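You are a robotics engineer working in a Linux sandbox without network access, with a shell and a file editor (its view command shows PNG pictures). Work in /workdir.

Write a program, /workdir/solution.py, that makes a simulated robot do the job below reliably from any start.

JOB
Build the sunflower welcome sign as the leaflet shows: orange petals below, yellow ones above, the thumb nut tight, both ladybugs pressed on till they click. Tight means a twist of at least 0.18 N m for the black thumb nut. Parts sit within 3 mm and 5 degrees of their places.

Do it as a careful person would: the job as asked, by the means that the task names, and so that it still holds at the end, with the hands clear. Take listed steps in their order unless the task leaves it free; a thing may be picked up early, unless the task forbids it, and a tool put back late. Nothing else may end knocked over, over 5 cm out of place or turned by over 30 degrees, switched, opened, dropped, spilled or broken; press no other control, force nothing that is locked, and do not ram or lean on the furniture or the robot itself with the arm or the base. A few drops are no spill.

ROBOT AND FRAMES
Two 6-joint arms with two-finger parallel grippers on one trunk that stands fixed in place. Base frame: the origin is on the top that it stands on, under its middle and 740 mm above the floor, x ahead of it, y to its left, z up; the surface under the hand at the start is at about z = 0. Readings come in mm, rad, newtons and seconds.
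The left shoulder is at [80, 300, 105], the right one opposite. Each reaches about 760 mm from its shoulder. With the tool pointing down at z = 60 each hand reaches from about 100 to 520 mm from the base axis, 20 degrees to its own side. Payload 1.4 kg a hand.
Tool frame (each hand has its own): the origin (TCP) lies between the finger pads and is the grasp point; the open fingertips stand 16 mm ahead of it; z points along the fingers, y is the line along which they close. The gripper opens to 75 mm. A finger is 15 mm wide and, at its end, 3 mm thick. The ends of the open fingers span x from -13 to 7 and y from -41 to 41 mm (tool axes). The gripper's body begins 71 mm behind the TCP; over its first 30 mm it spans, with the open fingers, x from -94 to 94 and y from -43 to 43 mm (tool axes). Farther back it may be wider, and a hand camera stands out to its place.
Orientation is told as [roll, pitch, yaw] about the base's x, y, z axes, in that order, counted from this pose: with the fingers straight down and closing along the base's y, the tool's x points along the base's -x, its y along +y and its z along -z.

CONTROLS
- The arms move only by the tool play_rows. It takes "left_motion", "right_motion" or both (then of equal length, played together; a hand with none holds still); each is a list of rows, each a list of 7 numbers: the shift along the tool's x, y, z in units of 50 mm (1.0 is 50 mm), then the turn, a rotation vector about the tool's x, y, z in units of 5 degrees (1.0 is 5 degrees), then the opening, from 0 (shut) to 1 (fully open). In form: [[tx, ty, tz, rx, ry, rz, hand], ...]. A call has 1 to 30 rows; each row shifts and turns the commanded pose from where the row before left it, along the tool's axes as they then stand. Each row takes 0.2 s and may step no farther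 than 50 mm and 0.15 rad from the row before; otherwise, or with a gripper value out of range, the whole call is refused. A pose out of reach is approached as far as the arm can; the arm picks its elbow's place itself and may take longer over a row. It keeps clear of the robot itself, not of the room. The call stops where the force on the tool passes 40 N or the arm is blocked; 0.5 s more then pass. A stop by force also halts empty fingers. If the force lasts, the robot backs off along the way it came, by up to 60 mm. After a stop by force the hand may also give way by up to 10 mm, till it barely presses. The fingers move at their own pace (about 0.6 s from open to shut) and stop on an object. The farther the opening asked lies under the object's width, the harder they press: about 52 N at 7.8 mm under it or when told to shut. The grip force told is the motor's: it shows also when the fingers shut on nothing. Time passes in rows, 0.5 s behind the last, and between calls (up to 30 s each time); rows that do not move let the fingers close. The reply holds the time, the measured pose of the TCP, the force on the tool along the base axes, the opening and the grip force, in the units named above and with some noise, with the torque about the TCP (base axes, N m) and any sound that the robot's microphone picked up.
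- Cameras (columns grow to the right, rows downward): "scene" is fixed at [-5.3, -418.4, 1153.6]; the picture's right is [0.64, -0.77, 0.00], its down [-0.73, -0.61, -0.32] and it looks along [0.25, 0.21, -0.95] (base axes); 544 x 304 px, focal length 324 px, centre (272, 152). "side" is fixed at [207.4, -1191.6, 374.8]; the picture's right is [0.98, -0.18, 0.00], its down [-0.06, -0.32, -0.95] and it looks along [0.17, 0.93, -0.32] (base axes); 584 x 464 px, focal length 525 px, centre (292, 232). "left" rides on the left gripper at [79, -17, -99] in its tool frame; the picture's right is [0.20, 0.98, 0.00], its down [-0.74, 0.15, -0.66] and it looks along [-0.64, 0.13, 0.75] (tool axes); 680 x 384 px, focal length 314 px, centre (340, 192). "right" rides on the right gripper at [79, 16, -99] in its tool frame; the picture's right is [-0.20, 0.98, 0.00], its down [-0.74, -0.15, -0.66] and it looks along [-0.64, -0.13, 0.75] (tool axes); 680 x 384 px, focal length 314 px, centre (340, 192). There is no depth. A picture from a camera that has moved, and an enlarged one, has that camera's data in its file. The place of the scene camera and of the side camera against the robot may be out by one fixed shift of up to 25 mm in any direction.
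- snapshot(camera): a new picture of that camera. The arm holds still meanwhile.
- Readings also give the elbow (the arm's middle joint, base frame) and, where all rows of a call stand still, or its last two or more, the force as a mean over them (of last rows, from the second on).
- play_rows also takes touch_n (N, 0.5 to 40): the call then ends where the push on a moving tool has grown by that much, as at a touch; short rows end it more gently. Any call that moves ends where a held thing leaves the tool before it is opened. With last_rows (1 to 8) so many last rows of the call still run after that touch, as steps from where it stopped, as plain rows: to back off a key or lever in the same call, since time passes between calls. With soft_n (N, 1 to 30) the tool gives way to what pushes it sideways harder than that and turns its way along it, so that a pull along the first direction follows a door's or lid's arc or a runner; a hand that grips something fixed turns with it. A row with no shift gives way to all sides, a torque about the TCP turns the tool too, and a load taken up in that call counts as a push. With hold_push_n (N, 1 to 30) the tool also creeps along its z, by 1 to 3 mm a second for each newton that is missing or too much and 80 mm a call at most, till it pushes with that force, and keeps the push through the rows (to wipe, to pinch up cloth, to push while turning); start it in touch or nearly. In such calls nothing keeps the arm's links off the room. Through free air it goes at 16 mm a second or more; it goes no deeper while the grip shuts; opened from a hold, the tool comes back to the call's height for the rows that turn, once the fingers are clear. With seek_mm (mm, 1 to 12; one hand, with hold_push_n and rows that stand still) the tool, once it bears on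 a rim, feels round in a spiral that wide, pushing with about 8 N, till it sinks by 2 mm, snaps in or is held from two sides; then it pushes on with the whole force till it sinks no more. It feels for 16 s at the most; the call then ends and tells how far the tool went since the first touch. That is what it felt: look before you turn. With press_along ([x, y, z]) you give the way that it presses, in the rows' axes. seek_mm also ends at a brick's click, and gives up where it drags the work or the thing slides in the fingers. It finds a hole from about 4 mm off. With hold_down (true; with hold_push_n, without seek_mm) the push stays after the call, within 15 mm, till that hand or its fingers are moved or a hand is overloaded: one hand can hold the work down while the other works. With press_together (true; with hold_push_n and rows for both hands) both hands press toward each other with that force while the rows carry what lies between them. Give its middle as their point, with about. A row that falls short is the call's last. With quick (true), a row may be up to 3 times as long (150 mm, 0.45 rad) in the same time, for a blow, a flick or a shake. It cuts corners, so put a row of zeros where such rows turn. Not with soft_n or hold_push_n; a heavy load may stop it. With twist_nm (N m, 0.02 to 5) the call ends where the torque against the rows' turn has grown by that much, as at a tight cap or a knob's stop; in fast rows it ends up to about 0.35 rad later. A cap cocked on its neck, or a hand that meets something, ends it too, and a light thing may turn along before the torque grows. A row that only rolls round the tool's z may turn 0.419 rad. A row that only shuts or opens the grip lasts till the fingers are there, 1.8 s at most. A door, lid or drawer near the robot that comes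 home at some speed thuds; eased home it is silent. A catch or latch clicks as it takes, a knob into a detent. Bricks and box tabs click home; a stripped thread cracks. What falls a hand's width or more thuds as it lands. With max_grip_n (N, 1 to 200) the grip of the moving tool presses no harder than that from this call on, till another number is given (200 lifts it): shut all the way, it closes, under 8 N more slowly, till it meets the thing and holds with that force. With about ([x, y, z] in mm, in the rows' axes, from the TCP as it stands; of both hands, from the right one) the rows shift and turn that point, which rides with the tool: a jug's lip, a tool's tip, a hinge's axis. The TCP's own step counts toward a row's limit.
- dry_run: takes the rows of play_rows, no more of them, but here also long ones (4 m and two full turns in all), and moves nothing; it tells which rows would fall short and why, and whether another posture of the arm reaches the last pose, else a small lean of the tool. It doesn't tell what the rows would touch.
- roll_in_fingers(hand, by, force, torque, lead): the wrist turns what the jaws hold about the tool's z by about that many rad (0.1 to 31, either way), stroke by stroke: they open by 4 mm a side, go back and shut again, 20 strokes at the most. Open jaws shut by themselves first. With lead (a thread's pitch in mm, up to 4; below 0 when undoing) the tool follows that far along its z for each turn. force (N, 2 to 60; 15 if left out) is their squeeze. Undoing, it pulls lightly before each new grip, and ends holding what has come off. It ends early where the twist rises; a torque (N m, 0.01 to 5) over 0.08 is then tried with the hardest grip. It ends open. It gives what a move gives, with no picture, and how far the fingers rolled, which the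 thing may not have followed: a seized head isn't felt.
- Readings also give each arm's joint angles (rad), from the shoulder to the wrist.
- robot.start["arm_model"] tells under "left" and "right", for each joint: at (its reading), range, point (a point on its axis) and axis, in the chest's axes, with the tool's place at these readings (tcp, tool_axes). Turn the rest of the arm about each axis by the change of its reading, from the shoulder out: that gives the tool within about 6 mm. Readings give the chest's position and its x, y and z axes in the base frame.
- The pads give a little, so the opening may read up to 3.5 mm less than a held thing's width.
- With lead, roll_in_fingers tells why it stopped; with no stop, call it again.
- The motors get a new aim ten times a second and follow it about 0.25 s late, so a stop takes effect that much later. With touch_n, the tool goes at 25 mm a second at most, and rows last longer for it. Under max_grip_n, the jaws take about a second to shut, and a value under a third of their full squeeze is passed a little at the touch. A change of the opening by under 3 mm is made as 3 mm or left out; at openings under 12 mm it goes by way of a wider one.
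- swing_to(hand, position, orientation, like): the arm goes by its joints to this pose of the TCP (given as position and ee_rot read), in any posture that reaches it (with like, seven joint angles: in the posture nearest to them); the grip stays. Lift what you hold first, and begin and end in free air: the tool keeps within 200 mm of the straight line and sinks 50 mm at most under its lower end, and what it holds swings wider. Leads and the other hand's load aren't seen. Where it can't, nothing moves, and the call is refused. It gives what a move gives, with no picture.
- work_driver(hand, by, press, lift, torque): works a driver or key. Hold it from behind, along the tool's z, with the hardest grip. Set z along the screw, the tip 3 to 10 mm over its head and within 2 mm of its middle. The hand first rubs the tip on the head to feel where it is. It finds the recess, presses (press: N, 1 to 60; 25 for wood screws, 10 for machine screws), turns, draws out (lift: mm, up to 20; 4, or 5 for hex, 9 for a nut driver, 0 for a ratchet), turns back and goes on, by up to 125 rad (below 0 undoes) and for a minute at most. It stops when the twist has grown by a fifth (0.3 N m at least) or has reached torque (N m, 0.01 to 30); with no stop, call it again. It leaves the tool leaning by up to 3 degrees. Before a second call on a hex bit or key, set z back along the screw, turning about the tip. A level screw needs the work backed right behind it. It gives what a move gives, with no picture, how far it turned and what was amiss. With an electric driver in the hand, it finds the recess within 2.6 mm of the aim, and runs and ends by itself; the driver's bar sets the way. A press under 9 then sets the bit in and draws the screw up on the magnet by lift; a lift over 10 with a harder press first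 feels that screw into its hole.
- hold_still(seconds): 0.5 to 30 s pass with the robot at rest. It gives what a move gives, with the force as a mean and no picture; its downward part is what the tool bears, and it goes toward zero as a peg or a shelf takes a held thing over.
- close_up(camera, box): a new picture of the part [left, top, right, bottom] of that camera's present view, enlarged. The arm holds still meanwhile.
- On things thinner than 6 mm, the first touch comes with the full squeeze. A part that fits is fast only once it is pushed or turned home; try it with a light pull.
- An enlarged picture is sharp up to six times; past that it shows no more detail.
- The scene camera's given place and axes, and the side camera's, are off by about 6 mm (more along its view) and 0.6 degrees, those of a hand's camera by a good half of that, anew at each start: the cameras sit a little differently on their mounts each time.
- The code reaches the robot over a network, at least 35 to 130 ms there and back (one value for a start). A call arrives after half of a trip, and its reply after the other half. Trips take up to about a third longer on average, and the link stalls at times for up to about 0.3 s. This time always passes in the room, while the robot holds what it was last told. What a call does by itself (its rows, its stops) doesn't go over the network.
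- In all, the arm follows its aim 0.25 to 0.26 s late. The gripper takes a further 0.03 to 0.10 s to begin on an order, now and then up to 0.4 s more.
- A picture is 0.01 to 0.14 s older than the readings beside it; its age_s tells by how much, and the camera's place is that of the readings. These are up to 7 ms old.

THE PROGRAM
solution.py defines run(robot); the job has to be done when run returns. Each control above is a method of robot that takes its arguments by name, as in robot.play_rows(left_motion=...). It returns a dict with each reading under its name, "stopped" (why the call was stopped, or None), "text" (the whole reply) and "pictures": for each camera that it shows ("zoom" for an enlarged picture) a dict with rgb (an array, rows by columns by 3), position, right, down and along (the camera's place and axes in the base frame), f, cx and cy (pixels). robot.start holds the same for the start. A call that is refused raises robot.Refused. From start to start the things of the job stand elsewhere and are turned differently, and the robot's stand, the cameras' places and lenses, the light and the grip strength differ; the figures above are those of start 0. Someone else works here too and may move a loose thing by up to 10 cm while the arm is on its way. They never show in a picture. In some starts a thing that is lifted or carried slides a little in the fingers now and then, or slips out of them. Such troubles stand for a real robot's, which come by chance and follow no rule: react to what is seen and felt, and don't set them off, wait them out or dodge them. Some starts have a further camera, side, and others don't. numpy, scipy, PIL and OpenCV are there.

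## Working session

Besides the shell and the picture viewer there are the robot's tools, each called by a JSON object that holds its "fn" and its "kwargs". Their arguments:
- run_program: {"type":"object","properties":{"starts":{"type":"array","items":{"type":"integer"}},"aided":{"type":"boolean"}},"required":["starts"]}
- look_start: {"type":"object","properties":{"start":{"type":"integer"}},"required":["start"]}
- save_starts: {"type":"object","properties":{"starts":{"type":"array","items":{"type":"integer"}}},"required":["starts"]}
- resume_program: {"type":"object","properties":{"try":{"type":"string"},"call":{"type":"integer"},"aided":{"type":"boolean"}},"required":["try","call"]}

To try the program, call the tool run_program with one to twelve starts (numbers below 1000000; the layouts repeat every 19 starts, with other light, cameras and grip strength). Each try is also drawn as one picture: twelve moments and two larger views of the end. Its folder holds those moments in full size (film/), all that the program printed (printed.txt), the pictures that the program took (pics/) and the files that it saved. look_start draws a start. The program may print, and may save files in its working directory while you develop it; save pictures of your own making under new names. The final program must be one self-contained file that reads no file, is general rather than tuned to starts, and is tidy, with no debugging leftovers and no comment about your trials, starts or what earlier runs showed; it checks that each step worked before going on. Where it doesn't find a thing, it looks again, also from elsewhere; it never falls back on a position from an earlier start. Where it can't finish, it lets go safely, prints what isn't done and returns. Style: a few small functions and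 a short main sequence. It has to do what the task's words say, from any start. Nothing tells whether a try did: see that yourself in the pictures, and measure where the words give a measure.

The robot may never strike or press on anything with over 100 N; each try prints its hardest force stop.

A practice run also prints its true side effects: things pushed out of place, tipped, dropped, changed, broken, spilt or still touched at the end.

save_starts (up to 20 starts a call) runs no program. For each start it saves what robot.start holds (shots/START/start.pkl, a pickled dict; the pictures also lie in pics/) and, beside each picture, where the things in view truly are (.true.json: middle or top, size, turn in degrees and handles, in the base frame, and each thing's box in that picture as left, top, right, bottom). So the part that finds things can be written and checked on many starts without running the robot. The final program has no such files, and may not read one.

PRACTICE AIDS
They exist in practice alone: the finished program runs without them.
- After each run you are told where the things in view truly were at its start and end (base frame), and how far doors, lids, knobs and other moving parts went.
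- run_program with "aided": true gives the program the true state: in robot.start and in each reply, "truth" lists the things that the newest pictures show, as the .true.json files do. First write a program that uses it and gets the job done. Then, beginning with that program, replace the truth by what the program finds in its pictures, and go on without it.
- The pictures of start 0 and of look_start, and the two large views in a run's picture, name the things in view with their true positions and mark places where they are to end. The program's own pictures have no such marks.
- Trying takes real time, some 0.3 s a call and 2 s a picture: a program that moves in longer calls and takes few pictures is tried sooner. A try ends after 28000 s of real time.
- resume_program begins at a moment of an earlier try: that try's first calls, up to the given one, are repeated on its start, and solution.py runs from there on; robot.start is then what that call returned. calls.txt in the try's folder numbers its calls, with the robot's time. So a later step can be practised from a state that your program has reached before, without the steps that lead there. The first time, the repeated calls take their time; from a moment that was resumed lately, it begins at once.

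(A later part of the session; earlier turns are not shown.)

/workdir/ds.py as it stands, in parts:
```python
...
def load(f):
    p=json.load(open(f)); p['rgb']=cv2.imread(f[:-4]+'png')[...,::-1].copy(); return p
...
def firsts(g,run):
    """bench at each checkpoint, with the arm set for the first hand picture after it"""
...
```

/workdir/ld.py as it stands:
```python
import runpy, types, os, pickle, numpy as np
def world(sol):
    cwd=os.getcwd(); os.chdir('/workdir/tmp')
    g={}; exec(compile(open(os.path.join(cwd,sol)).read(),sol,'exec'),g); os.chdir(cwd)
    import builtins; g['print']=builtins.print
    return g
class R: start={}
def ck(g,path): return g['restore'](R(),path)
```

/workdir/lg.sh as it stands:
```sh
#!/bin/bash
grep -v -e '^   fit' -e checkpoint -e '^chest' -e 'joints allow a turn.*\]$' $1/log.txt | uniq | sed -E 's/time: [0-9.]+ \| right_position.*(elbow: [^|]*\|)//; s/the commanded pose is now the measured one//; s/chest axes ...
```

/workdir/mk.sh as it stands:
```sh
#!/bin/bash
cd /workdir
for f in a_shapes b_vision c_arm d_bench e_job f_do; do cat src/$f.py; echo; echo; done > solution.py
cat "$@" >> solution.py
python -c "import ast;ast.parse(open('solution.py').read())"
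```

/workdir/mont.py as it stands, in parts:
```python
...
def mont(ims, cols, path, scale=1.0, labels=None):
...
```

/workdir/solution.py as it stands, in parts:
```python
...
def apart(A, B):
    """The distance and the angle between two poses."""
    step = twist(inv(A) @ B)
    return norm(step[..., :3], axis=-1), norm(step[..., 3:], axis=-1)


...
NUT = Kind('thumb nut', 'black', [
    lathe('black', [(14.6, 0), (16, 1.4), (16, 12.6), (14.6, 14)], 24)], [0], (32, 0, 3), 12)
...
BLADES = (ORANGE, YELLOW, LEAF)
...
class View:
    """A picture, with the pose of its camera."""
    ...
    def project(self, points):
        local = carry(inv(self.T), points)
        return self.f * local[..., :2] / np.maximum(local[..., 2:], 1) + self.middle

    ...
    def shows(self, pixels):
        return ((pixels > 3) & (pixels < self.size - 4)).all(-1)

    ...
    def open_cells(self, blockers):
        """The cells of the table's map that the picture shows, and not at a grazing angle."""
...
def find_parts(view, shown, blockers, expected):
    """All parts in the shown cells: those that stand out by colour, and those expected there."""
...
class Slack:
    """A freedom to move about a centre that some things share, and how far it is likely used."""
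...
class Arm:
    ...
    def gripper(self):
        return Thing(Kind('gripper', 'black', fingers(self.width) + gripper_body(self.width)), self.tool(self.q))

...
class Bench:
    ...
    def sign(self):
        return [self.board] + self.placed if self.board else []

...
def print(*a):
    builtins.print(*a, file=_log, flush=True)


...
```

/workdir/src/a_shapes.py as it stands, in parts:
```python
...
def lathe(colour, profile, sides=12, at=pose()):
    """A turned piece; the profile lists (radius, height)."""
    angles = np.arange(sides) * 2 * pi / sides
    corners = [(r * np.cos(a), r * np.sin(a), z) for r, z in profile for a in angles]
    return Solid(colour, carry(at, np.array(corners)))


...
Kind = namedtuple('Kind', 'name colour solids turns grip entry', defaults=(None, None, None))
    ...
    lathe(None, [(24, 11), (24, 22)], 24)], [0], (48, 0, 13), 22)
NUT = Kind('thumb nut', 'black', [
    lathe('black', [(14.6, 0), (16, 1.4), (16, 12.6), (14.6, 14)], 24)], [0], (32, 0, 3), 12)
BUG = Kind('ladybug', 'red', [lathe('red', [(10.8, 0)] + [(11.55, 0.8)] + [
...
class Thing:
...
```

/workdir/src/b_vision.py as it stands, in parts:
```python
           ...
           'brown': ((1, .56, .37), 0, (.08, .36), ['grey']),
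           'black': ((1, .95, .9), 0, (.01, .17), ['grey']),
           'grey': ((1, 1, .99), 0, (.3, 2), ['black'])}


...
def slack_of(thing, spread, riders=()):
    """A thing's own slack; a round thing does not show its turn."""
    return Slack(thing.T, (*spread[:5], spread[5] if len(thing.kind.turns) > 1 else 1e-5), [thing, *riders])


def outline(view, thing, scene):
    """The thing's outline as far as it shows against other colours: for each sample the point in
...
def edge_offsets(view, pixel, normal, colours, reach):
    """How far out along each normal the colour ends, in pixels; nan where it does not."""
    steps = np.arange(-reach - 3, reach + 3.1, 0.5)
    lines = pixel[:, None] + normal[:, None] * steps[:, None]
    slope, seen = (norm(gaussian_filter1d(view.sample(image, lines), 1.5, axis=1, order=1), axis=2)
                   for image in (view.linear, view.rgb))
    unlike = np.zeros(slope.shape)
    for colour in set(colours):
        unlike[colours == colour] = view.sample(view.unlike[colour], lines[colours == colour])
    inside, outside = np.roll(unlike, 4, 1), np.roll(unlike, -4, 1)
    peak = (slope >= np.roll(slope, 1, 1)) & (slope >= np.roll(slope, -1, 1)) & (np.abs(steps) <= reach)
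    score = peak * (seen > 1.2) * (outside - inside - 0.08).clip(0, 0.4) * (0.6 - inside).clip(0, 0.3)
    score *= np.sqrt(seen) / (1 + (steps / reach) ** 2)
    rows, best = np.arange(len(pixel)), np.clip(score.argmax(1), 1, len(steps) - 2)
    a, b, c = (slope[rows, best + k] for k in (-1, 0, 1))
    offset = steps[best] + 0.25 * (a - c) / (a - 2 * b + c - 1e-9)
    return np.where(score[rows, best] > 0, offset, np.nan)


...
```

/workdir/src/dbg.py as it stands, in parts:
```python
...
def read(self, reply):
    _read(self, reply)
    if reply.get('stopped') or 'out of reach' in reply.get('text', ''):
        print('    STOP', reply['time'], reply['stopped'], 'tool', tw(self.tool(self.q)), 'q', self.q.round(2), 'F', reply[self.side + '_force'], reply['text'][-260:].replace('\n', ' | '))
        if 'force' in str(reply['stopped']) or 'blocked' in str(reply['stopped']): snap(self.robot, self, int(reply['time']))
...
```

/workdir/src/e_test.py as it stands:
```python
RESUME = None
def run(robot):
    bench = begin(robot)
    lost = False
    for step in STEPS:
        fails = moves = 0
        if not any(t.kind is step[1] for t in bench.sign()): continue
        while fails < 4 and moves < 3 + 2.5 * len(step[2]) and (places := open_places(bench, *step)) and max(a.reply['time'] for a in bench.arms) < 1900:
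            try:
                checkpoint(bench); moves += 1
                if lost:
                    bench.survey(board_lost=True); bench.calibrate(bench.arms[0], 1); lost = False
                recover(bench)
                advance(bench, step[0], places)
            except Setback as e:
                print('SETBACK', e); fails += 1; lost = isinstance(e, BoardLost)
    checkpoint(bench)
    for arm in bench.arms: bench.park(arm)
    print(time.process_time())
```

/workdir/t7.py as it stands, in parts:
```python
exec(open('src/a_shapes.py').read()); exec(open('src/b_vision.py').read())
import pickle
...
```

View /workdir/start0/pics/000_scene.png

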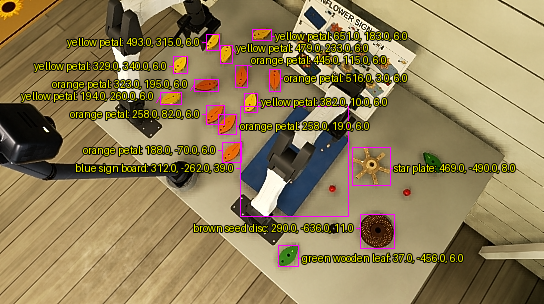

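```bash
cd /workdir; for s in 12 9 7 3 2 6; do echo "== $s"; ./lg.sh runs/025_start$s 420 | grep -A14 -e '^thumb nut' | grep -v miss | head -24; done; cat runs/025_start12/printed.txt | head -40
```

```text
== 12
thumb nut right cost 0.9 [ 227. -618.2 -0. ] seat [ 276.7 -220.4 -30.8] tilt 0.0 938.5
 down [-0.1 -0.3 8. -0.1 0.1 -0.2] [1.3, 0.1, -1.1]
 ROLL 1059.1 [ -7. 5.3 8.7 0.1 -1.5 -59.3] time: 1059.1 | left_position: [172.6, 533.1, 136.7] | left_ee_rot: [-0.03, 0.033, 1.145] | left_force: [0.1, 0.3, -0.8] | left_mean force: [0.14, -0.03, 0.06] | left_ft_torque: [0.02, 0.02, -0.01] | left_width: 75.1 | left_grasp_force: 0.1 | left_joint angles: [-1.14, 0.147, 0.0, 1.627, 1.4, 1.541, 0.005] | left_elbow: [84.1, 353.0, 365.9] | right_position: [279.3, -207.3, 9
 ROLL 1131.0 [ -6.7 6. 12.7 0.4 -1.4 -60.2] time: 1131.0 | left_position: [172.6, 533.1, 136.7] | left_ee_rot: [-0.03, 0.033, 1.145] | left_force: [-0.5, -0.1, -0.6] | left_mean force: [0.16, -0.03, 0.02] | left_ft_torque: [0.02, 0.01, 0.01] | left_width: 75.1 | left_grasp_force: 0.0 | left_joint angles: [-1.14, 0.147, 0.0, 1.627, 1.4, 1.541, 0.005] | left_elbow: [84.1, 353.0, 365.9] | right_position: [279.8, -206.9,
 STOP 1195.7 the twist at the wrist rose to the torque asked for tool [ 281.4 -216. 94. -22.9 178.3 -0.8] q [0.36 0.04 1.91 1.17 1.56 0.14] F [0.3, -0.3, 0.2] .0, 1.913, 1.173, 1.555, 0.136] | right_elbow: [88.0, -289.8, 369.0] | | fingers rolled: 5.794 | strokes: 4 | stopped: the twist at the wrist rose to the torque asked for
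 ROLL 1195.7 [ 0.3 3.2 12.3 0.3 -1. 15.4] time: 1195.7 | left_position: [172.6, 533.1, 136.7] | left_ee_rot: [-0.03, 0.033, 1.145] | left_force: [-0.1, 0.3, -1.0] | left_mean force: [-0.31, 0.04, 0.09] | left_ft_torque: [0.01, -0.03, 0.01] | left_width: 75.1 | left_grasp_force: 0.1 | left_joint angles: [-1.14, 0.147, 0.0, 1.627, 1.4, 1.541, 0.005] | left_elbow: [84.1, 353.0, 365.9] | right_position: [282.4, -207.8, 9
 sits [-0.5 -0.1 2.9 -0.6 -0.2 -0. ] 0.72
leaf right cost 1.5 [ 350.3 -673.6 -19.7] seat [ 344.3 -385.9 -73. ] tilt 0.2 1201.8
 down 13.100000000000001 [-1.3 -1.1 13.8 -0.1 0.2 0.1] [0.4, 0.1, 0.7]
 down 2.6000000000000014 [ 0.1 -0.1 11.1 0.4 -0.2 0.2] [-0.4, 0.7, 4.1]
== 9
thumb nut right cost 1.2 [ 237.2 -605. 0. ] seat [ 328. -168. -86.7] tilt 0.0 762.6
SETBACK the thumb nut is not where it was
thumb nut right cost 1.2 [ 239.6 -606.9 0. ] seat [ 328. -168. -86.7] tilt 0.0 802.9
SETBACK the thumb nut is not where it was
thumb nut right cost 1.2 [ 239.5 -607.5 0. ] seat [ 328. -168. -86.7] tilt 0.0 846.9
SETBACK the thumb nut is not where it was
leaf right cost 0.7 [ 79. -605.7 -161.2] seat [ 267.9 -337.8 -104.7] tilt 0.0 879.9
 down 13.100000000000001 [ 1.5 -0.5 12.9 -0.3 -0.2 -0.2] [-0.1, 0.8, -0.6]
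 down 2.6000000000000014 [ 0.7 -0.4 4.5 -0. -0.2 0. ] [-1.1, 0.2, -0.3]
 down -2 [ 1. -0.1 0.5 -0. -0.2 0. ] [0.3, 0.2, 1.6]
 sits [-0.2 -0.6 1.3 -1.6 -1.9 -0.5] 0.95
leaf right cost 2.2 [ 375.4 -647. 70.3] seat [ 407.3 -329.8 -68.7] tilt 0.0 940.0
 down 13.100000000000001 [ 0.1 -0.1 14.5 0.1 -0.3 -0.1] [-1.2, -0.5, 0.3]
== 7
thumb nut right cost 3.3 [ 472.5 -628.5 -0. ] seat [ 326.7 -163.1 57.7] tilt 0.4 1069.3
 down [ 0.8 -0.2 12.9 -0.2 -0.5 0.2] [-1.1, -1.5, 2.1]
 STOP 1147.0 the grip shut on nothing tool [ 322.9 -171.5 93.8 -129.2 93.3 -13.8] q [ 0.63 -0.22 2.21 0.75 1.62 -1.3 ] F [-0.2, 0.3, 0.1] nt angles: [0.632, -0.222, 0.0, 2.206, 0.75, 1.623, -1.299] | right_elbow: [28.8, -321.9, 363.0] | | fingers rolled: 1.745 | strokes: 2 | stopped: the grip shut on nothing
 ROLL 1147.0 [ -5.1 -5. 11.3 -26.7 15.4 74.7] time: 1147.0 | left_position: [193.3, 541.5, 133.8] | left_ee_rot: [-0.032, -0.042, 1.107] | left_force: [0.9, 1.0, 0.7] | left_mean force: [0.17, 0.29, -0.09] | left_ft_torque: [-0.02, -0.04, 0.03] | left_width: 56.5 | left_grasp_force: 0.0 | left_joint angles: [-1.087, 0.141, 0.0, 1.632, 1.325, 1.539, 0.017] | left_elbow: [87.1, 351.0, 366.2] | right_position: [327.2, -
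 sits [-0.4 5. 0. -1. -0.1 -0. ] 0.06
leaf right cost 1.0 [ 35.8 -556.6 95.7] seat [ 251.1 -325. -110.5] tilt 0.15 1153.5
 down 13.100000000000001 [ 0.4 0.6 13.9 0. -0. -0.1] [0.4, -0.1, 1.4]
 down 2.6000000000000014 [ 0.5 -0.5 10.2 0.2 -0.7 0.3] [0.2, 0.9, 7.3]
== 3
thumb nut right cost 1.6 [ 347.6 -624.1 -0. ] seat [331.1 -68.3 89.4] tilt 0.15 1454.6
SETBACK the thumb nut is not where it was
thumb nut right cost 1.5 [ 349.3 -626.5 0. ] seat [331. -68.5 -60.6] tilt 0.15 1485.9
SETBACK the thumb nut is not where it was
thumb nut right cost 1.7 [ 349.6 -626.4 0. ] seat [331. -68.4 119.4] tilt 0.2 1535.7
SETBACK the thumb nut is not where it was
leaf right cost 1.5 [ 98.2 -462. 71.8] seat [ 259.6 -233.8 -108.6] tilt 0.15 1577.2
 down 13.100000000000001 [-0.2 -0.7 13.5 -0. 0.1 0.3] [-0.2, -0.3, -0.4]
 STOP 1648.5 stopped in row 6 (right hand): the held thing left the tool; tool [ 261. -225.8 44. 100.9 -139.7 8.7] q [ 0.56 0.08 2.12 1.07 1.64 -0.71] F [-0.1, -1.9, 1.2] joints allow a turn about the tool's z of: [2.967, -1.396] | | stopped in row 6 (right hand): the held thing left the tool; the commanded pose is now the measured one
SETBACK stopped in row 6 (right hand): the held thing left the tool; 
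leaf right cost 1.6 [ 516.4 -265.6 -25. ] seat [ 398.5 -236.2 -72.7] tilt 0.2 1649.3
== 2
thumb nut right cost 2.1 [ 473.3 -552.8 -0. ] seat [ 340.1 -265.4 -29.9] tilt 0.2 1092.2
 down [ 0.2 -0.1 7.1 0.4 -0.3 0.1] [-0.7, 0.3, -0.6]
 STOP 1219.9 the grip shut on nothing tool [ 337.3 -262.8 82.5 93.7 -149.7 7. ] q [ 0.31 0.17 1.84 1.2 1.67 -0.78] F [-1.2, -1.8, 1.0] nt angles: [0.304, 0.169, 0.0, 1.84, 1.199, 1.672, -0.778] | right_elbow: [121.1, -281.1, 365.1] | | fingers rolled: 7.173 | strokes: 4 | stopped: the grip shut on nothing
 ROLL 1219.9 [ -2.2 -6. -2.7 -10.6 14.3 122.8] time: 1219.9 | left_position: [178.3, 533.9, 131.9] | left_ee_rot: [0.002, 0.042, 1.101] | left_force: [0.2, 0.7, -0.2] | left_mean force: [-0.1, 0.0, -0.14] | left_ft_torque: [0.02, 0.01, -0.01] | left_width: 53.0 | left_grasp_force: 0.1 | left_joint angles: [-1.101, 0.168, 0.0, 1.623, 1.393, 1.573, 0.0] | left_elbow: [88.9, 357.0, 365.1] | right_position: [327.0, -265.
 sits [ 0.6 -0.6 6.3 -0.7 -0.7 0. ] 0.7
leaf right cost 1.4 [ 120. -724.6 -106.8] seat [ 270.2 -430.9 -108.2] tilt 0.2 1226.2
SETBACK the leaf is not where it was
leaf right cost 12.7 [ 651.7 -561.1 176.5] drag [ 539.1 -496.1 176.5] tilt 0.8 1238.5
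 PRESS 4 {} 1261.9 [0.6, 0.0, 2.7] None 
 PRESS 4 {} 1266.8 [2.9, -2.0, 2.7] None 
leaf right cost 5.8 [ 569.4 -526. 176.5] ferry [ 110.9 -521.3 45.1] tilt 0.55 1277.9
leaf right cost 0.7 [ 110.9 -521.3 45.1] seat [ 269.6 -430.3 -108.4] tilt 0.0 1330.8
== 6
thumb nut right cost 1.1 [ 433.7 -353.2 -0. ] seat [ 275.3 -155.6 -121.1] tilt 0.0 1067.8
 down [-0.1 -1. 7.6 -0.1 0.1 0. ] [0.7, 0.8, 1.1]
 ROLL 1185.0 [ -9.7 -2.8 2.4 0.9 -0.5 -22.2] time: 1185.0 | left_position: [182.4, 549.0, 138.7] | left_ee_rot: [0.009, -0.033, 1.129] | left_force: [0.1, 0.3, -0.7] | left_mean force: [-0.03, 0.26, 0.0] | left_ft_torque: [0.01, -0.01, -0.01] | left_width: 0.0 | left_grasp_force: 45.3 | left_joint angles: [-1.112, 0.159, 0.0, 1.593, 1.356, 1.581, 0.019] | left_elbow: [86.9, 354.9, 365.9] | right_position: [289.7, -13
 ROLL 1252.8 [-13.3 -9. 0.4 1.2 0.2 -32.7] time: 1252.8 | left_position: [182.2, 548.8, 138.8] | left_ee_rot: [0.01, -0.033, 1.131] | left_force: [-0.3, 0.0, 0.5] | left_mean force: [0.08, 0.13, 0.21] | left_ft_torque: [0.06, 0.0, 0.0] | left_width: 0.0 | left_grasp_force: 45.5 | left_joint angles: [-1.112, 0.159, 0.0, 1.593, 1.356, 1.581, 0.019] | left_elbow: [86.9, 354.9, 365.9] | right_position: [285.7, -129.8, 86
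 ROLL 1320.5 [-16. -7.6 1. 2.5 0.8 -45.2] time: 1320.5 | left_position: [182.4, 548.7, 138.8] | left_ee_rot: [0.01, -0.031, 1.131] | left_force: [-0.3, 1.0, -0.5] | left_mean force: [0.11, 0.03, -0.03] | left_ft_torque: [-0.02, 0.01, -0.02] | left_width: 0.0 | left_grasp_force: 45.3 | left_joint angles: [-1.112, 0.159, 0.0, 1.593, 1.358, 1.581, 0.019] | left_elbow: [86.9, 354.9, 365.9] | right_position: [287.5, -127.
 STOP 1392.8 the grip shut on nothing tool [ 274.7 -142.6 83.1 -9.1 177.4 -0.1] q [0.59 0.1 1.87 1.06 1.59 0.43] F [0.6, 0.4, 1.6] int angles: [0.586, 0.099, 0.0, 1.871, 1.065, 1.592, 0.433] | right_elbow: [98.9, -274.1, 367.9] | | fingers rolled: 4.939 | strokes: 4 | stopped: the grip shut on nothing
 ROLL 1392.8 [-10.5 -7.7 -0.2 2.2 0.5 36.9] time: 1392.8 | left_position: [182.3, 548.6, 138.9] | left_ee_rot: [0.01, -0.031, 1.131] | left_force: [0.1, 0.3, -0.3] | left_mean force: [-0.08, -0.09, -0.11] | left_ft_torque: [0.0, -0.03, 0.0] | left_width: 0.0 | left_grasp_force: 45.0 | left_joint angles: [-1.112, 0.159, 0.0, 1.593, 1.358, 1.581, 0.019] | left_elbow: [86.9, 354.9, 365.9] | right_position: [285.9, -132.
 sits [-0.6 -0.4 0.4 0.4 -1.3 0. ] 0.74
leaf right cost 1.0 [ 113.3 -503.4 76.6] seat [ 340.9 -319.3 -72.8] tilt 0.15 1399.0
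```

View /workdir/runs/025_start12/film.png

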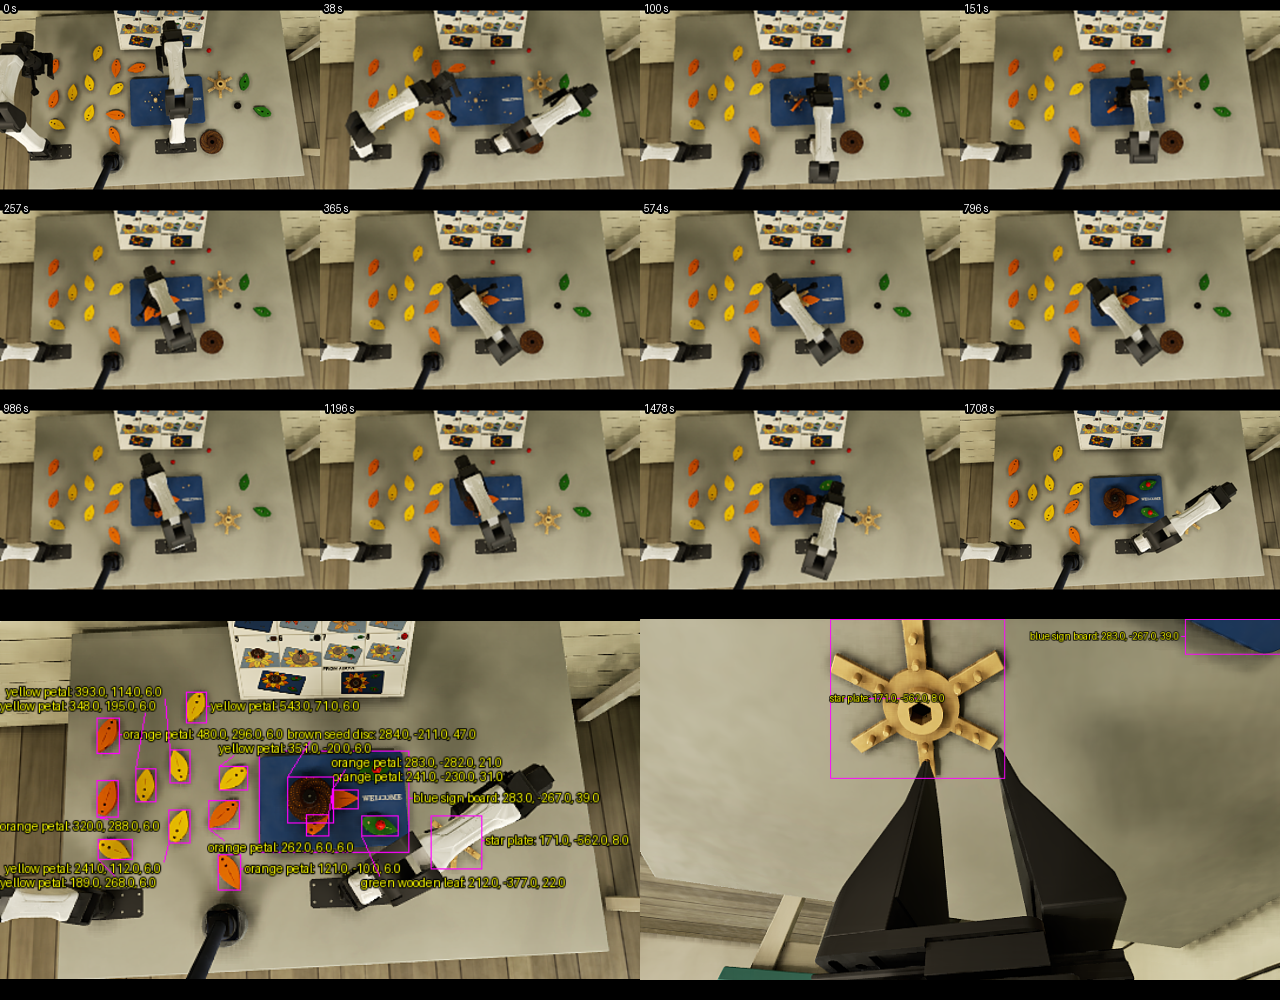

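```bash
cd /workdir; cat runs/025_start12/printed.txt; cat shots/0/pics/000_scene.true.json | head -c 1500; ls tmp | head -80; ls *.py
```

```text
{"time_s": 0.0, "things": [{"name": "blue sign board", "centre": [312.0, -262.0, 39.0], "size": [360.0, 235.0, 78.0], "yaw": 2.0, "tilt": 0, "foot_top_z": [0.0, 78.0], "box": [240, 106, 348, 216]}, {"name": "orange petal", "centre": [258.0, 19.0, 6.0], "size": [92.0, 45.0, 11.0], "yaw": 0.0, "tilt": 0, "foot_top_z": [0.0, 11.0], "box": [218, 114, 236, 134]}, {"name": "orange petal", "centre": [258.0, 82.0, 6.0], "size": [92.0, 45.0, 11.0], "yaw": 1.0, "tilt": 0, "foot_top_z": [0.0, 11.0], "box": [206, 105, 224, 124]}, {"name": "orange petal", "centre": [323.0, 195.0, 6.0], "size": [92.0, 45.0, 11.0], "yaw": 144.0, "tilt": 0, "foot_top_z": [0.0, 11.0], "box": [194, 79, 218, 91]}, {"name": "orange petal", "centre": [188.0, -70.0, 6.0], "size": [92.0, 45.0, 11.0], "yaw": -1.0, "tilt": 0, "foot_top_z": [0.0, 11.0], "box": [222, 142, 241, 162]}, {"name": "orange petal", "centre": [516.0, 3.0, 6.0], "size": [92.0, 45.0, 11.0], "yaw": -141.0, "tilt": 0, "foot_top_z": [0.0, 11.0], "box": [269, 69, 280, 91]}, {"name": "orange petal", "centre": [445.0, 115.0, 6.0], "size": [92.0, 45.0, 11.0], "yaw": 34.0, "tilt": 0, "foot_top_z": [0.0, 11.0], "box": [235, 65, 247, 87]}, {"name": "star plate", "centre": [469.0, -490.0, 8.0], "size": [128.0, 140.0, 17.0], "yaw": -100.0, "tilt": 0, "foot_top_z": [0.0, 17.0], "box": [352, 147, 390, 185]}, {"name": "yellow petal", "centre": [329.0, 340.0, 6.0], "size": [82.0, 45.0, 11.0], "yaw": 11.0, "tilt": 0, "foot_top_z": [0.0, 11.0], "box": [173, 56, 1a.png
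a.txt
b.png
board.pkl
bug.png
c.png
colours.pkl
disc.png
extra.pkl
leaf.png
log.txt
m.png
nut.png
o
orange.png
p1.txt
p2.txt
post.png
res.pkl
sol025.py
star.png
sweep.npz
t9a.txt
t9b.txt
w
yellow.png
an1.py
an2.py
base0.py
base1.py
base2.py
bundle.py
dev.py
ds.py
fake.py
fitboard.py
fitfinger.py
fitparts.py
fitparts2.py
kin.py
ld.py
mont.py
pic.py
rp.py
show.py
sits.py
solution.py
t1.py
t10.py
t11.py
t12.py
t13.py
t14.py
t15.py
t16.py
t17.py
t18.py
t19.py
t2.py
t20.py
t21.py
t22.py
t23.py
t24.py
t3.py
t4.py
t5.py
t6.py
t7.py
t8.py
t9.py
```

```bash
cd /workdir; cat t23.py; cat t24.py; cat mont.py; for s in 9 3 12 6 2 7; do grep -A3 '^thumb nut' runs/025_start$s/log.txt | grep fit | cut -c1-150; done
```

```text
from ds import *
g=world('tmp/sol025.py'); globals().update({k:v for k,v in g.items() if not k.startswith('__')})
for run in ('runs/025_start6','runs/025_start12'):
  for c in cks(run):
    b=ck(g,f'{run}/ck{c}.pkl'); a=b.arms[0]
    if a.held and a.refused:
        q=a.refused[-1]; goal=a.tool(q); print(c,tw(goal),q, a.q, len(a.refused))
        first=a.solve(pose(z=27.5)@goal)[0]-a.sag
        ends=np.array([a.command,first]); print(a.room(ends,a.width,b.things()))
        tall=b.fixed+b.sign()+[Thing(CLUTTER,pose())]
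        for rise in (0,.06,.12,.2,.3,.45,.6):
            up,over=ends-rise*np.eye(6)[1]; legs=[a.line(a.command,up),a.line(up,over),a.line(over,first)]
            print(rise,a.room(np.linspace(up,over,40),a.width,tall).min().round(1),[a.room(l,a.width,b.things()).min().round(1) for l in legs],tw(a.tool(over))[:3])
        break
from ds import *
import sys
g=world('solution.py'); globals().update({k:v for k,v in g.items() if not k.startswith('__')})
fit=g['_fit']
for s in map(int,sys.argv[1:]):
  R=[]
  for c,b,arm in firsts(g,f'runs/025_start{s}'):
    view=arm.view(); gr=arm.gripper()
    f=[t for t in find_parts(view,view.open_cells([gr]+b.fixed+b.sign()),[gr],b.loose) if t.kind in BLADES and apart(t.T,gr.T)[0]<90]
    if not f: continue
    t=f[0]; sl=slack_of(t,(15,15,12,.002,.002,.2)); fit(view,[t],[gr],[sl,Slack(gr.T,[1e-3]*6,[])],(10,6,4,2,2))
    R.append((arm.side[0],int(norm(gr.T[:2,3]-arm.pivots[0,:2])),int(apart(gr.T,b.board.T)[0]),round(float(-t.T[2,3]),1),round(float(t.support),2)))
  print(s,sorted(R))
import cv2, numpy as np, pickle, sys
def mont(ims, cols, path, scale=1.0, labels=None):
    h=max(i.shape[0] for i in ims); w=max(i.shape[1] for i in ims)
    rows=(len(ims)+cols-1)//cols
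    M=np.zeros((rows*h,cols*w,3),np.uint8)
    for k,i in enumerate(ims):
        i=i.copy()
        if i.ndim==2: i=np.dstack([i]*3)
        if labels: cv2.putText(i,str(labels[k]),(4,16),0,0.55,(255,0,255),2)
        M[(k//cols)*h:(k//cols)*h+i.shape[0],(k%cols)*w:(k%cols)*w+i.shape[1]]=i
    if scale!=1: M=cv2.resize(M,None,fx=scale,fy=scale,interpolation=cv2.INTER_AREA if scale<1 else cv2.INTER_CUBIC)
    cv2.imwrite(path,M)
   fit66 [-0. -0. -0.  0.  0.  0.] th0.41/208
   fit69 [-0.  -0.   0.1  0.  -0.   0. ] th0.40/203
   fit72 [-0.  -0.   0.2  0.  -0.   0. ] th0.46/205
   fit151 [-0.2  0.2  0.1 -0.1 -0.1 -0. ] bo1.00/49 la0.60/118 th0.57/201
   fit154 [-0.1  0.2  0.5 -0.3  0.1 -0.1] le0.87/251 th0.29/209
   fit157 [ 0.1  0.   0.4  0.   0.  -0. ] la0.59/148 th0.47/204
   fit75 [ 0.3 -0.7  0.4 -0.2 -0.4  0.1] bo0.97/267 or0.71/40 st0.32/884 th0.62/196 le1.00/113
   fit76 [-0.3 -0.1  0.2  0.1  0.   0.1] bo0.94/920 or1.00/184 se0.75/391 th0.69/168 ye0.78/138 ye0.82/272 la1.00/54
   fit78 [-0.4 -0.  -0.9 -0.  -0.1  0. ] bo0.94/363 or0.73/196 st0.58/207 se0.57/204 la0.95/63 th0.68/190
   fit79 [-0.3 -0.6 -0.3  0.1  0.   0.1] bo0.99/873 or1.00/124 or0.50/8 or0.97/63 or1.00/72 or0.93/150 st0.95/152 se0.96/428 th0.67/155
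   fit94 [-0.1 -0.   0.9 -0.   0.   0. ] bo0.32/27 la0.88/93 th0.69/192
   fit95 [ 0.2  0.4 -1.  -0.1  0.5 -0. ] bo0.92/780 or0.98/123 or1.00/19 or1.00/71 or0.97/113 st1.00/5 ye1.00/162 ye1.00/161 ye0.91/128 se0.92/366 th0
   fit98 [ 0.8  0.1  1.9 -0.1  0.2  0. ] le0.87/281 la0.85/108 th0.87/200
   fit99 [ 0.2 -0.2 -0.8  0.  -0.1 -0.1] bo0.96/649 or1.00/96 or1.00/99 or1.00/133 st1.00/44 ye1.00/56 ye1.00/143 se0.98/366 th0.88/154
```

```bash
cd /workdir; cat > t25.py <<'E'
from ds import *
import sys; from mont import mont
g=world('solution.py'); globals().update({k:v for k,v in g.items() if not k.startswith('__')})
D=[]
for s in (9,3,12,6,2,7):
  for c,b,arm in firsts(g,f'runs/025_start{s}'):
    view=arm.view(); gr=arm.gripper()
    for t in b.loose:
        if t.kind is NUT and view.shows(view.project(t.T[None,:3,3]))[0] and apart(t.T,gr.T)[0]<230:
            D.append((s,c,arm.robot.p,view.T,arm.cast,t.T,gr.T))
pickle.dump(D,open('tmp/nuts.pkl','wb'))
ims=[]
for s,c,p,T,cast,tT,gT in D:
    v=View(p,T,cast); u=v.project(tT[None,:3,3])[0]
    ims.append(cv2.resize(cv2.getRectSubPix(p['rgb'],(110,110),tuple(map(float,u)))[::-1,::-1,::-1],None,fx=2.3,fy=2.3,interpolation=cv2.INTER_CUBIC))
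mont(ims[:20],5,'tmp/m.png',1,[d[:2] for d in D]); print(len(D))
E
OMP_NUM_THREADS=1 python t25.py
```

```text
17
```

View /workdir/tmp/m.png

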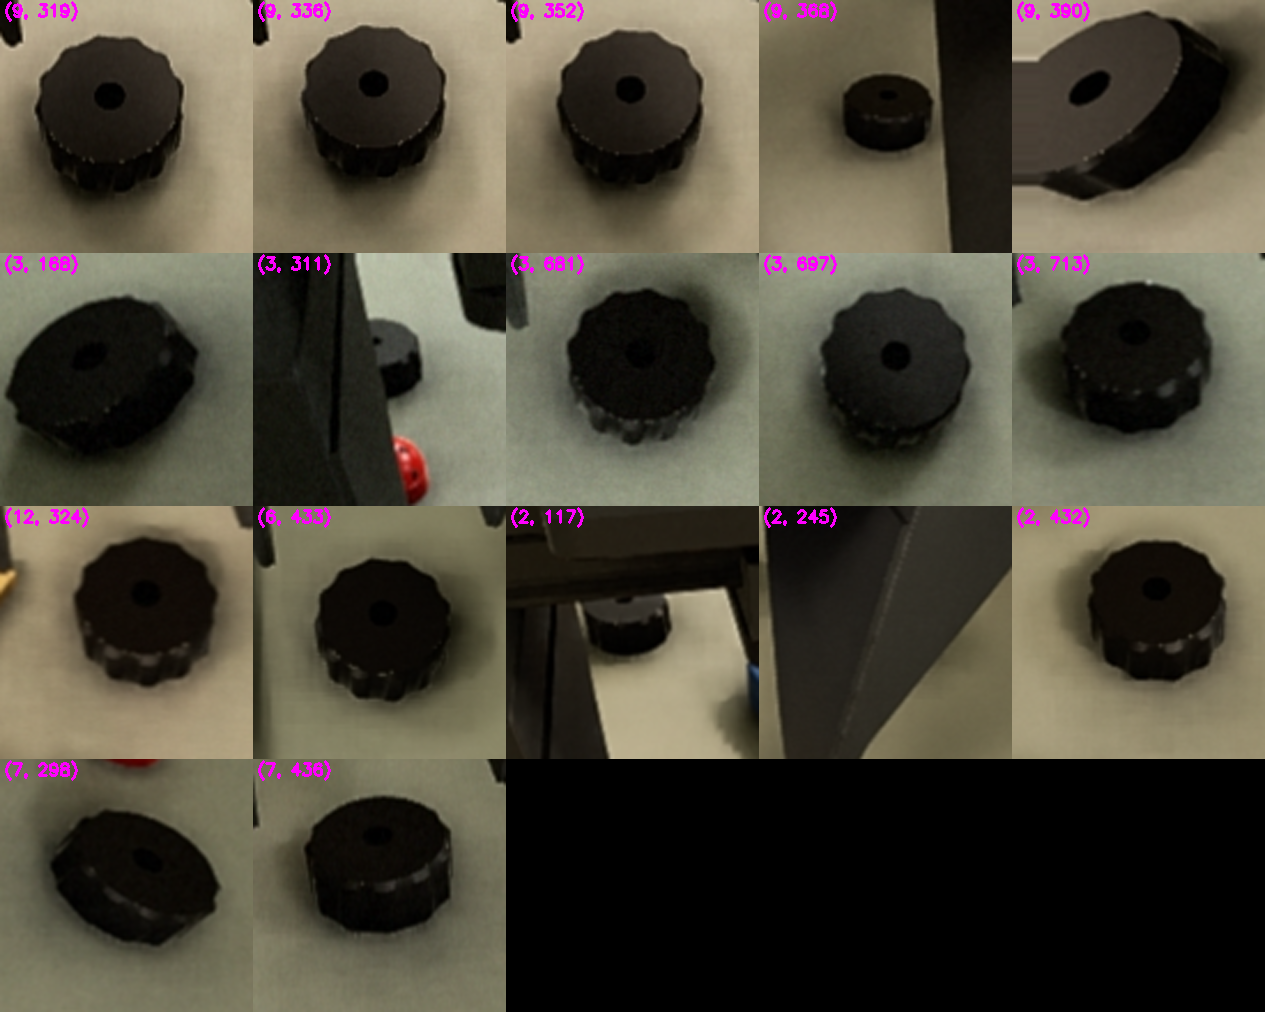

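```bash
cd /workdir; cp -r src tmp/src025; cat > t26.py <<'E'
from ds import *
import sys; from mont import mont
g=world('solution.py'); globals().update({k:v for k,v in g.items() if not k.startswith('__')})
fit=g['_fit']
D=[d for k,d in enumerate(pickle.load(open('tmp/nuts.pkl','rb'))) if k not in (4,6,12,13)]
ims=[];L=[]
for s,c,p,T,cast,tT,gT in D:
    v=View(p,T,cast); t=Thing(NUT,tT)
    fit(v,[t],[],[slack_of(t,(12,12,4,.002,.002,1))],(16,8,4,2,2))
    u=v.project(t.T[None,:3,3]+[0,0,7])[0]
    im=cv2.resize(cv2.getRectSubPix(p['rgb'],(101,101),tuple(map(float,u)))[...,::-1],None,fx=2.5,fy=2.5,interpolation=cv2.INTER_CUBIC)
    im=np.uint8(255*(im/255)**.6)
    _,px,n,l,col=outline(v,t,[t]); off=edge_offsets(v,px,n,col,2)
    for a,o,nn in zip(px,off,n):
        cv2.circle(im,tuple(np.int32((a-u+50.5)*2.5)),1,(0,255,255) if abs(o)<1.2 else (255,0,255),-1)
    ims.append(im[::-1,::-1]); L.append(f'{s} {t.support:.2f} z{t.T[2,3]:.1f}')
mont(ims,5,'tmp/m.png',1,L)
E
python - <<'E'
import re
p='src/b_vision.py'; s=open(p).read()
s=s.replace("""           'black': ((1, .95, .9), 0, (.01, .17), ['grey']),
""","""           'black': ((1, .95, .9), 0, (.01, .17), ['grey']),
           'jet': ((1, .95, .9), 0, (.01, .17), ['grey']),
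""")
s=s.replace("""    unlike = np.zeros(slope.shape)
""","""    slope[colours == 'jet'] = seen[colours == 'jet']        # linear light would lose it in its own shadow
    unlike = np.zeros(slope.shape)
""")
open(p,'w').write(s)
p='src/a_shapes.py'; s=open(p).read()
s=s.replace("""NUT = Kind('thumb nut', 'black', [
    lathe('black',""","""NUT = Kind('thumb nut', 'jet', [
    lathe('jet',""")
open(p,'w').write(s)
E
./mk.sh src/dbg.py src/e_test.py; OMP_NUM_THREADS=1 python t26.py
```

```text
(no output)
```

View /workdir/tmp/m.png

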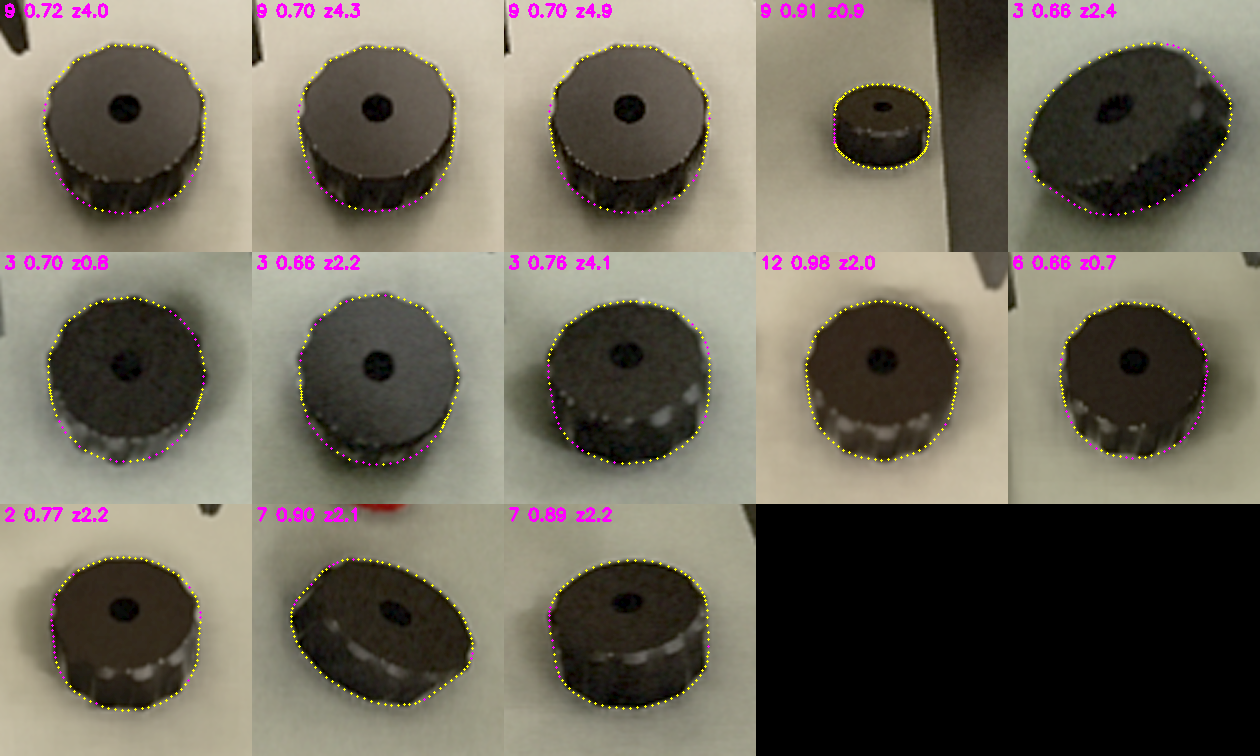

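```bash
cd /workdir; cat > t27.py <<'E'
from ds import *
import sys
g=world('solution.py'); globals().update({k:v for k,v in g.items() if not k.startswith('__')})
fit=g['_fit']
R=[]
for s in map(int,sys.argv[2:]):
  for c,b,arm in firsts(g,f'runs/025_start{s}'):
    view=arm.view(); gr=arm.gripper()
    f=[t for t in find_parts(view,view.open_cells([gr]+b.fixed+b.sign()),[gr],b.loose) if t.kind in BLADES and apart(t.T,gr.T)[0]<90]
    if not f: continue
    t=f[0]; sl=slack_of(t,(15,15,12,.002,.002,.2)); fit(view,[t],[gr],[sl,Slack(gr.T,[1e-3]*6,[])],(10,6,4,2,2))
    if t.support>.85: R.append((s,arm.side[0],*gr.T[:2,3],-t.T[2,3],arm.q,t.kind.name[0],b.board.T[:2,3],arm.bias.copy()))
pickle.dump(R,open(sys.argv[1],'wb'))
E
(OMP_NUM_THREADS=1 python t27.py tmp/z1.pkl 9 3 12 & OMP_NUM_THREADS=1 python t27.py tmp/z2.pkl 6 2 7; wait); python - <<'E'
import pickle,numpy as np
np.set_printoptions(precision=2,suppress=True,linewidth=200)
R=pickle.load(open('tmp/z1.pkl','rb'))+pickle.load(open('tmp/z2.pkl','rb'))
for s in (9,3,12,6,2,7):
  for side in 'rl':
    r=[x for x in R if x[0]==s and x[1]==side]
    if not r: continue
    print(s,side,r[0][7].round(),'bias',(r[-1][8][:6]*1000).round(),r[-1][8][6:9])
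    print('   ',' '.join(f"{x[6]}({np.hypot(x[2]-60,x[3]-(300 if side=='l' else -300)):.0f},{np.arctan2(x[3]-(300 if side=='l' else -300),x[2]-60):.1f},{x[5][5]:.1f})={x[4]:.1f}" for x in sorted(r,key=lambda x:x[5][0])))
E
```

```text
9 r [ 331. -223.] bias [ 22.   2.   6.  10.   1. -16.] [-0.67  0.66 -1.77]
    l(306,-1.5,-1.7)=-3.6 l(471,-0.8,-2.0)=-1.6 o(489,0.5,1.9)=-1.2 o(424,0.8,0.8)=-1.5 o(380,1.0,1.5)=-1.3 o(410,1.1,1.5)=-0.8 o(484,1.0,1.0)=-1.9 o(416,1.1,-1.7)=-4.9 y(321,1.3,0.1)=-3.0 y(453,1.5,0.9)=-2.9 y(452,1.5,0.9)=-2.6 y(454,1.5,0.9)=-3.8 y(450,1.5,0.9)=-5.1
9 l [ 333. -224.] bias [-25.  20.   1.  66.  14. -33.] [-0.77 -0.05 -0.76]
    o(484,-0.2,0.2)=4.2
3 r [ 334. -123.] bias [-3. -7.  8.  1. 39. 25.] [-1.84  0.31 -0.35]
    o(318,-0.8,1.2)=-0.6 o(487,0.4,-1.6)=-0.6 o(233,1.3,-0.1)=-1.3 y(413,1.5,1.8)=-2.7 y(364,1.4,-0.3)=-2.7
3 l [ 333. -123.] bias [ 18.   7. -13. -18.  21.  34.] [-0.45 -0.33 -0.5 ]
    y(312,0.5,1.3)=-0.6 y(321,0.5,1.4)=-1.0 y(198,0.4,0.1)=-0.1 y(427,-0.0,-1.3)=2.9 o(545,-0.1,-1.7)=3.4 o(320,-0.3,0.4)=2.6 y(183,-0.3,-0.2)=-0.6 o(453,-0.4,0.7)=2.7
12 r [ 276. -275.] bias [ -4.   4.  -2.  19.  20. -40.] [-0.36 -0.75 -0.72]
    l(458,-1.3,0.8)=-5.3 l(460,-0.9,-0.5)=-3.8 o(322,1.1,-0.3)=-2.0
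6 r [ 275. -210.] bias [-15.   3.   9.  56.   5.  38.] [-0.5  -0.25 -0.59]
    l(220,-1.3,0.3)=-0.4 l(547,-0.6,-0.8)=0.7 l(280,-0.8,-0.6)=0.7 o(474,0.5,0.6)=-0.0 o(520,0.6,-0.1)=-0.9 o(428,0.8,0.8)=0.7 o(371,1.1,1.0)=-2.7 o(432,1.1,1.0)=-2.7 o(389,1.2,1.2)=-1.6 o(341,1.3,0.1)=-0.5 o(326,1.3,-0.7)=-1.2 y(422,1.4,-1.3)=-4.1 y(421,1.4,-1.3)=-2.9 y(421,1.4,-1.3)=-2.9 y(425,1.4,-1.3)=-3.5
6 l [ 274. -211.] bias [ 13.  -2.  21.   9. -12. -25.] [-0.98  0.03 -0.16]
    o(370,-0.6,0.2)=3.4 o(304,-1.4,-0.6)=-0.2 o(312,-1.4,-0.5)=-0.1
2 r [ 339. -322.] bias [ -5.   3.  -1. -38. -14. -37.] [-1.14 -0.1  -2.19]
    l(231,-1.4,0.9)=-4.5 l(414,-1.4,0.5)=-8.0 l(412,-1.4,0.5)=-8.5 l(534,-0.4,-0.3)=0.2 l(603,-0.4,1.7)=-3.0 o(470,0.3,1.8)=-0.1 o(561,0.6,-0.7)=-2.4 o(547,0.6,-0.7)=-5.2 o(398,0.6,0.6)=0.2 o(449,0.7,0.6)=-1.8 y(467,0.9,0.9)=-3.3 y(313,1.1,1.1)=-2.3 o(343,1.2,1.6)=-2.1 o(291,1.0,-0.5)=-3.3 y(512,1.0,-1.9)=-6.5 y(410,1.1,-1.7)=-5.3
2 l [ 339. -321.] bias [  7.   5. -12. -32.   5.  -1.] [ 0.1  -0.4   0.23]
    y(358,-0.2,0.9)=2.1 o(588,-0.5,-1.7)=0.9
7 r [ 325. -217.] bias [-7.  7.  2. 13.  1. 22.] [-1.19  0.64 -1.76]
    l(272,-1.6,-0.2)=-1.2 o(456,0.2,-0.9)=1.8 o(430,0.9,0.8)=-1.2 y(519,1.2,-0.1)=-5.9 o(404,1.2,-0.3)=-4.4 o(149,0.9,-0.6)=-1.4 o(426,1.3,0.9)=-5.2
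7 l [ 326. -218.] bias [-5. 23. -4. 23. 27. -5.] [-0.73 -0.54 -2.41]
    y(369,0.3,1.1)=6.2 y(383,0.2,1.2)=5.7 y(436,0.1,1.1)=6.1 o(199,0.0,0.9)=1.9 y(307,-0.1,1.6)=2.8 y(464,-0.3,-1.7)=4.0 o(497,-1.5,0.5)=-5.4
```

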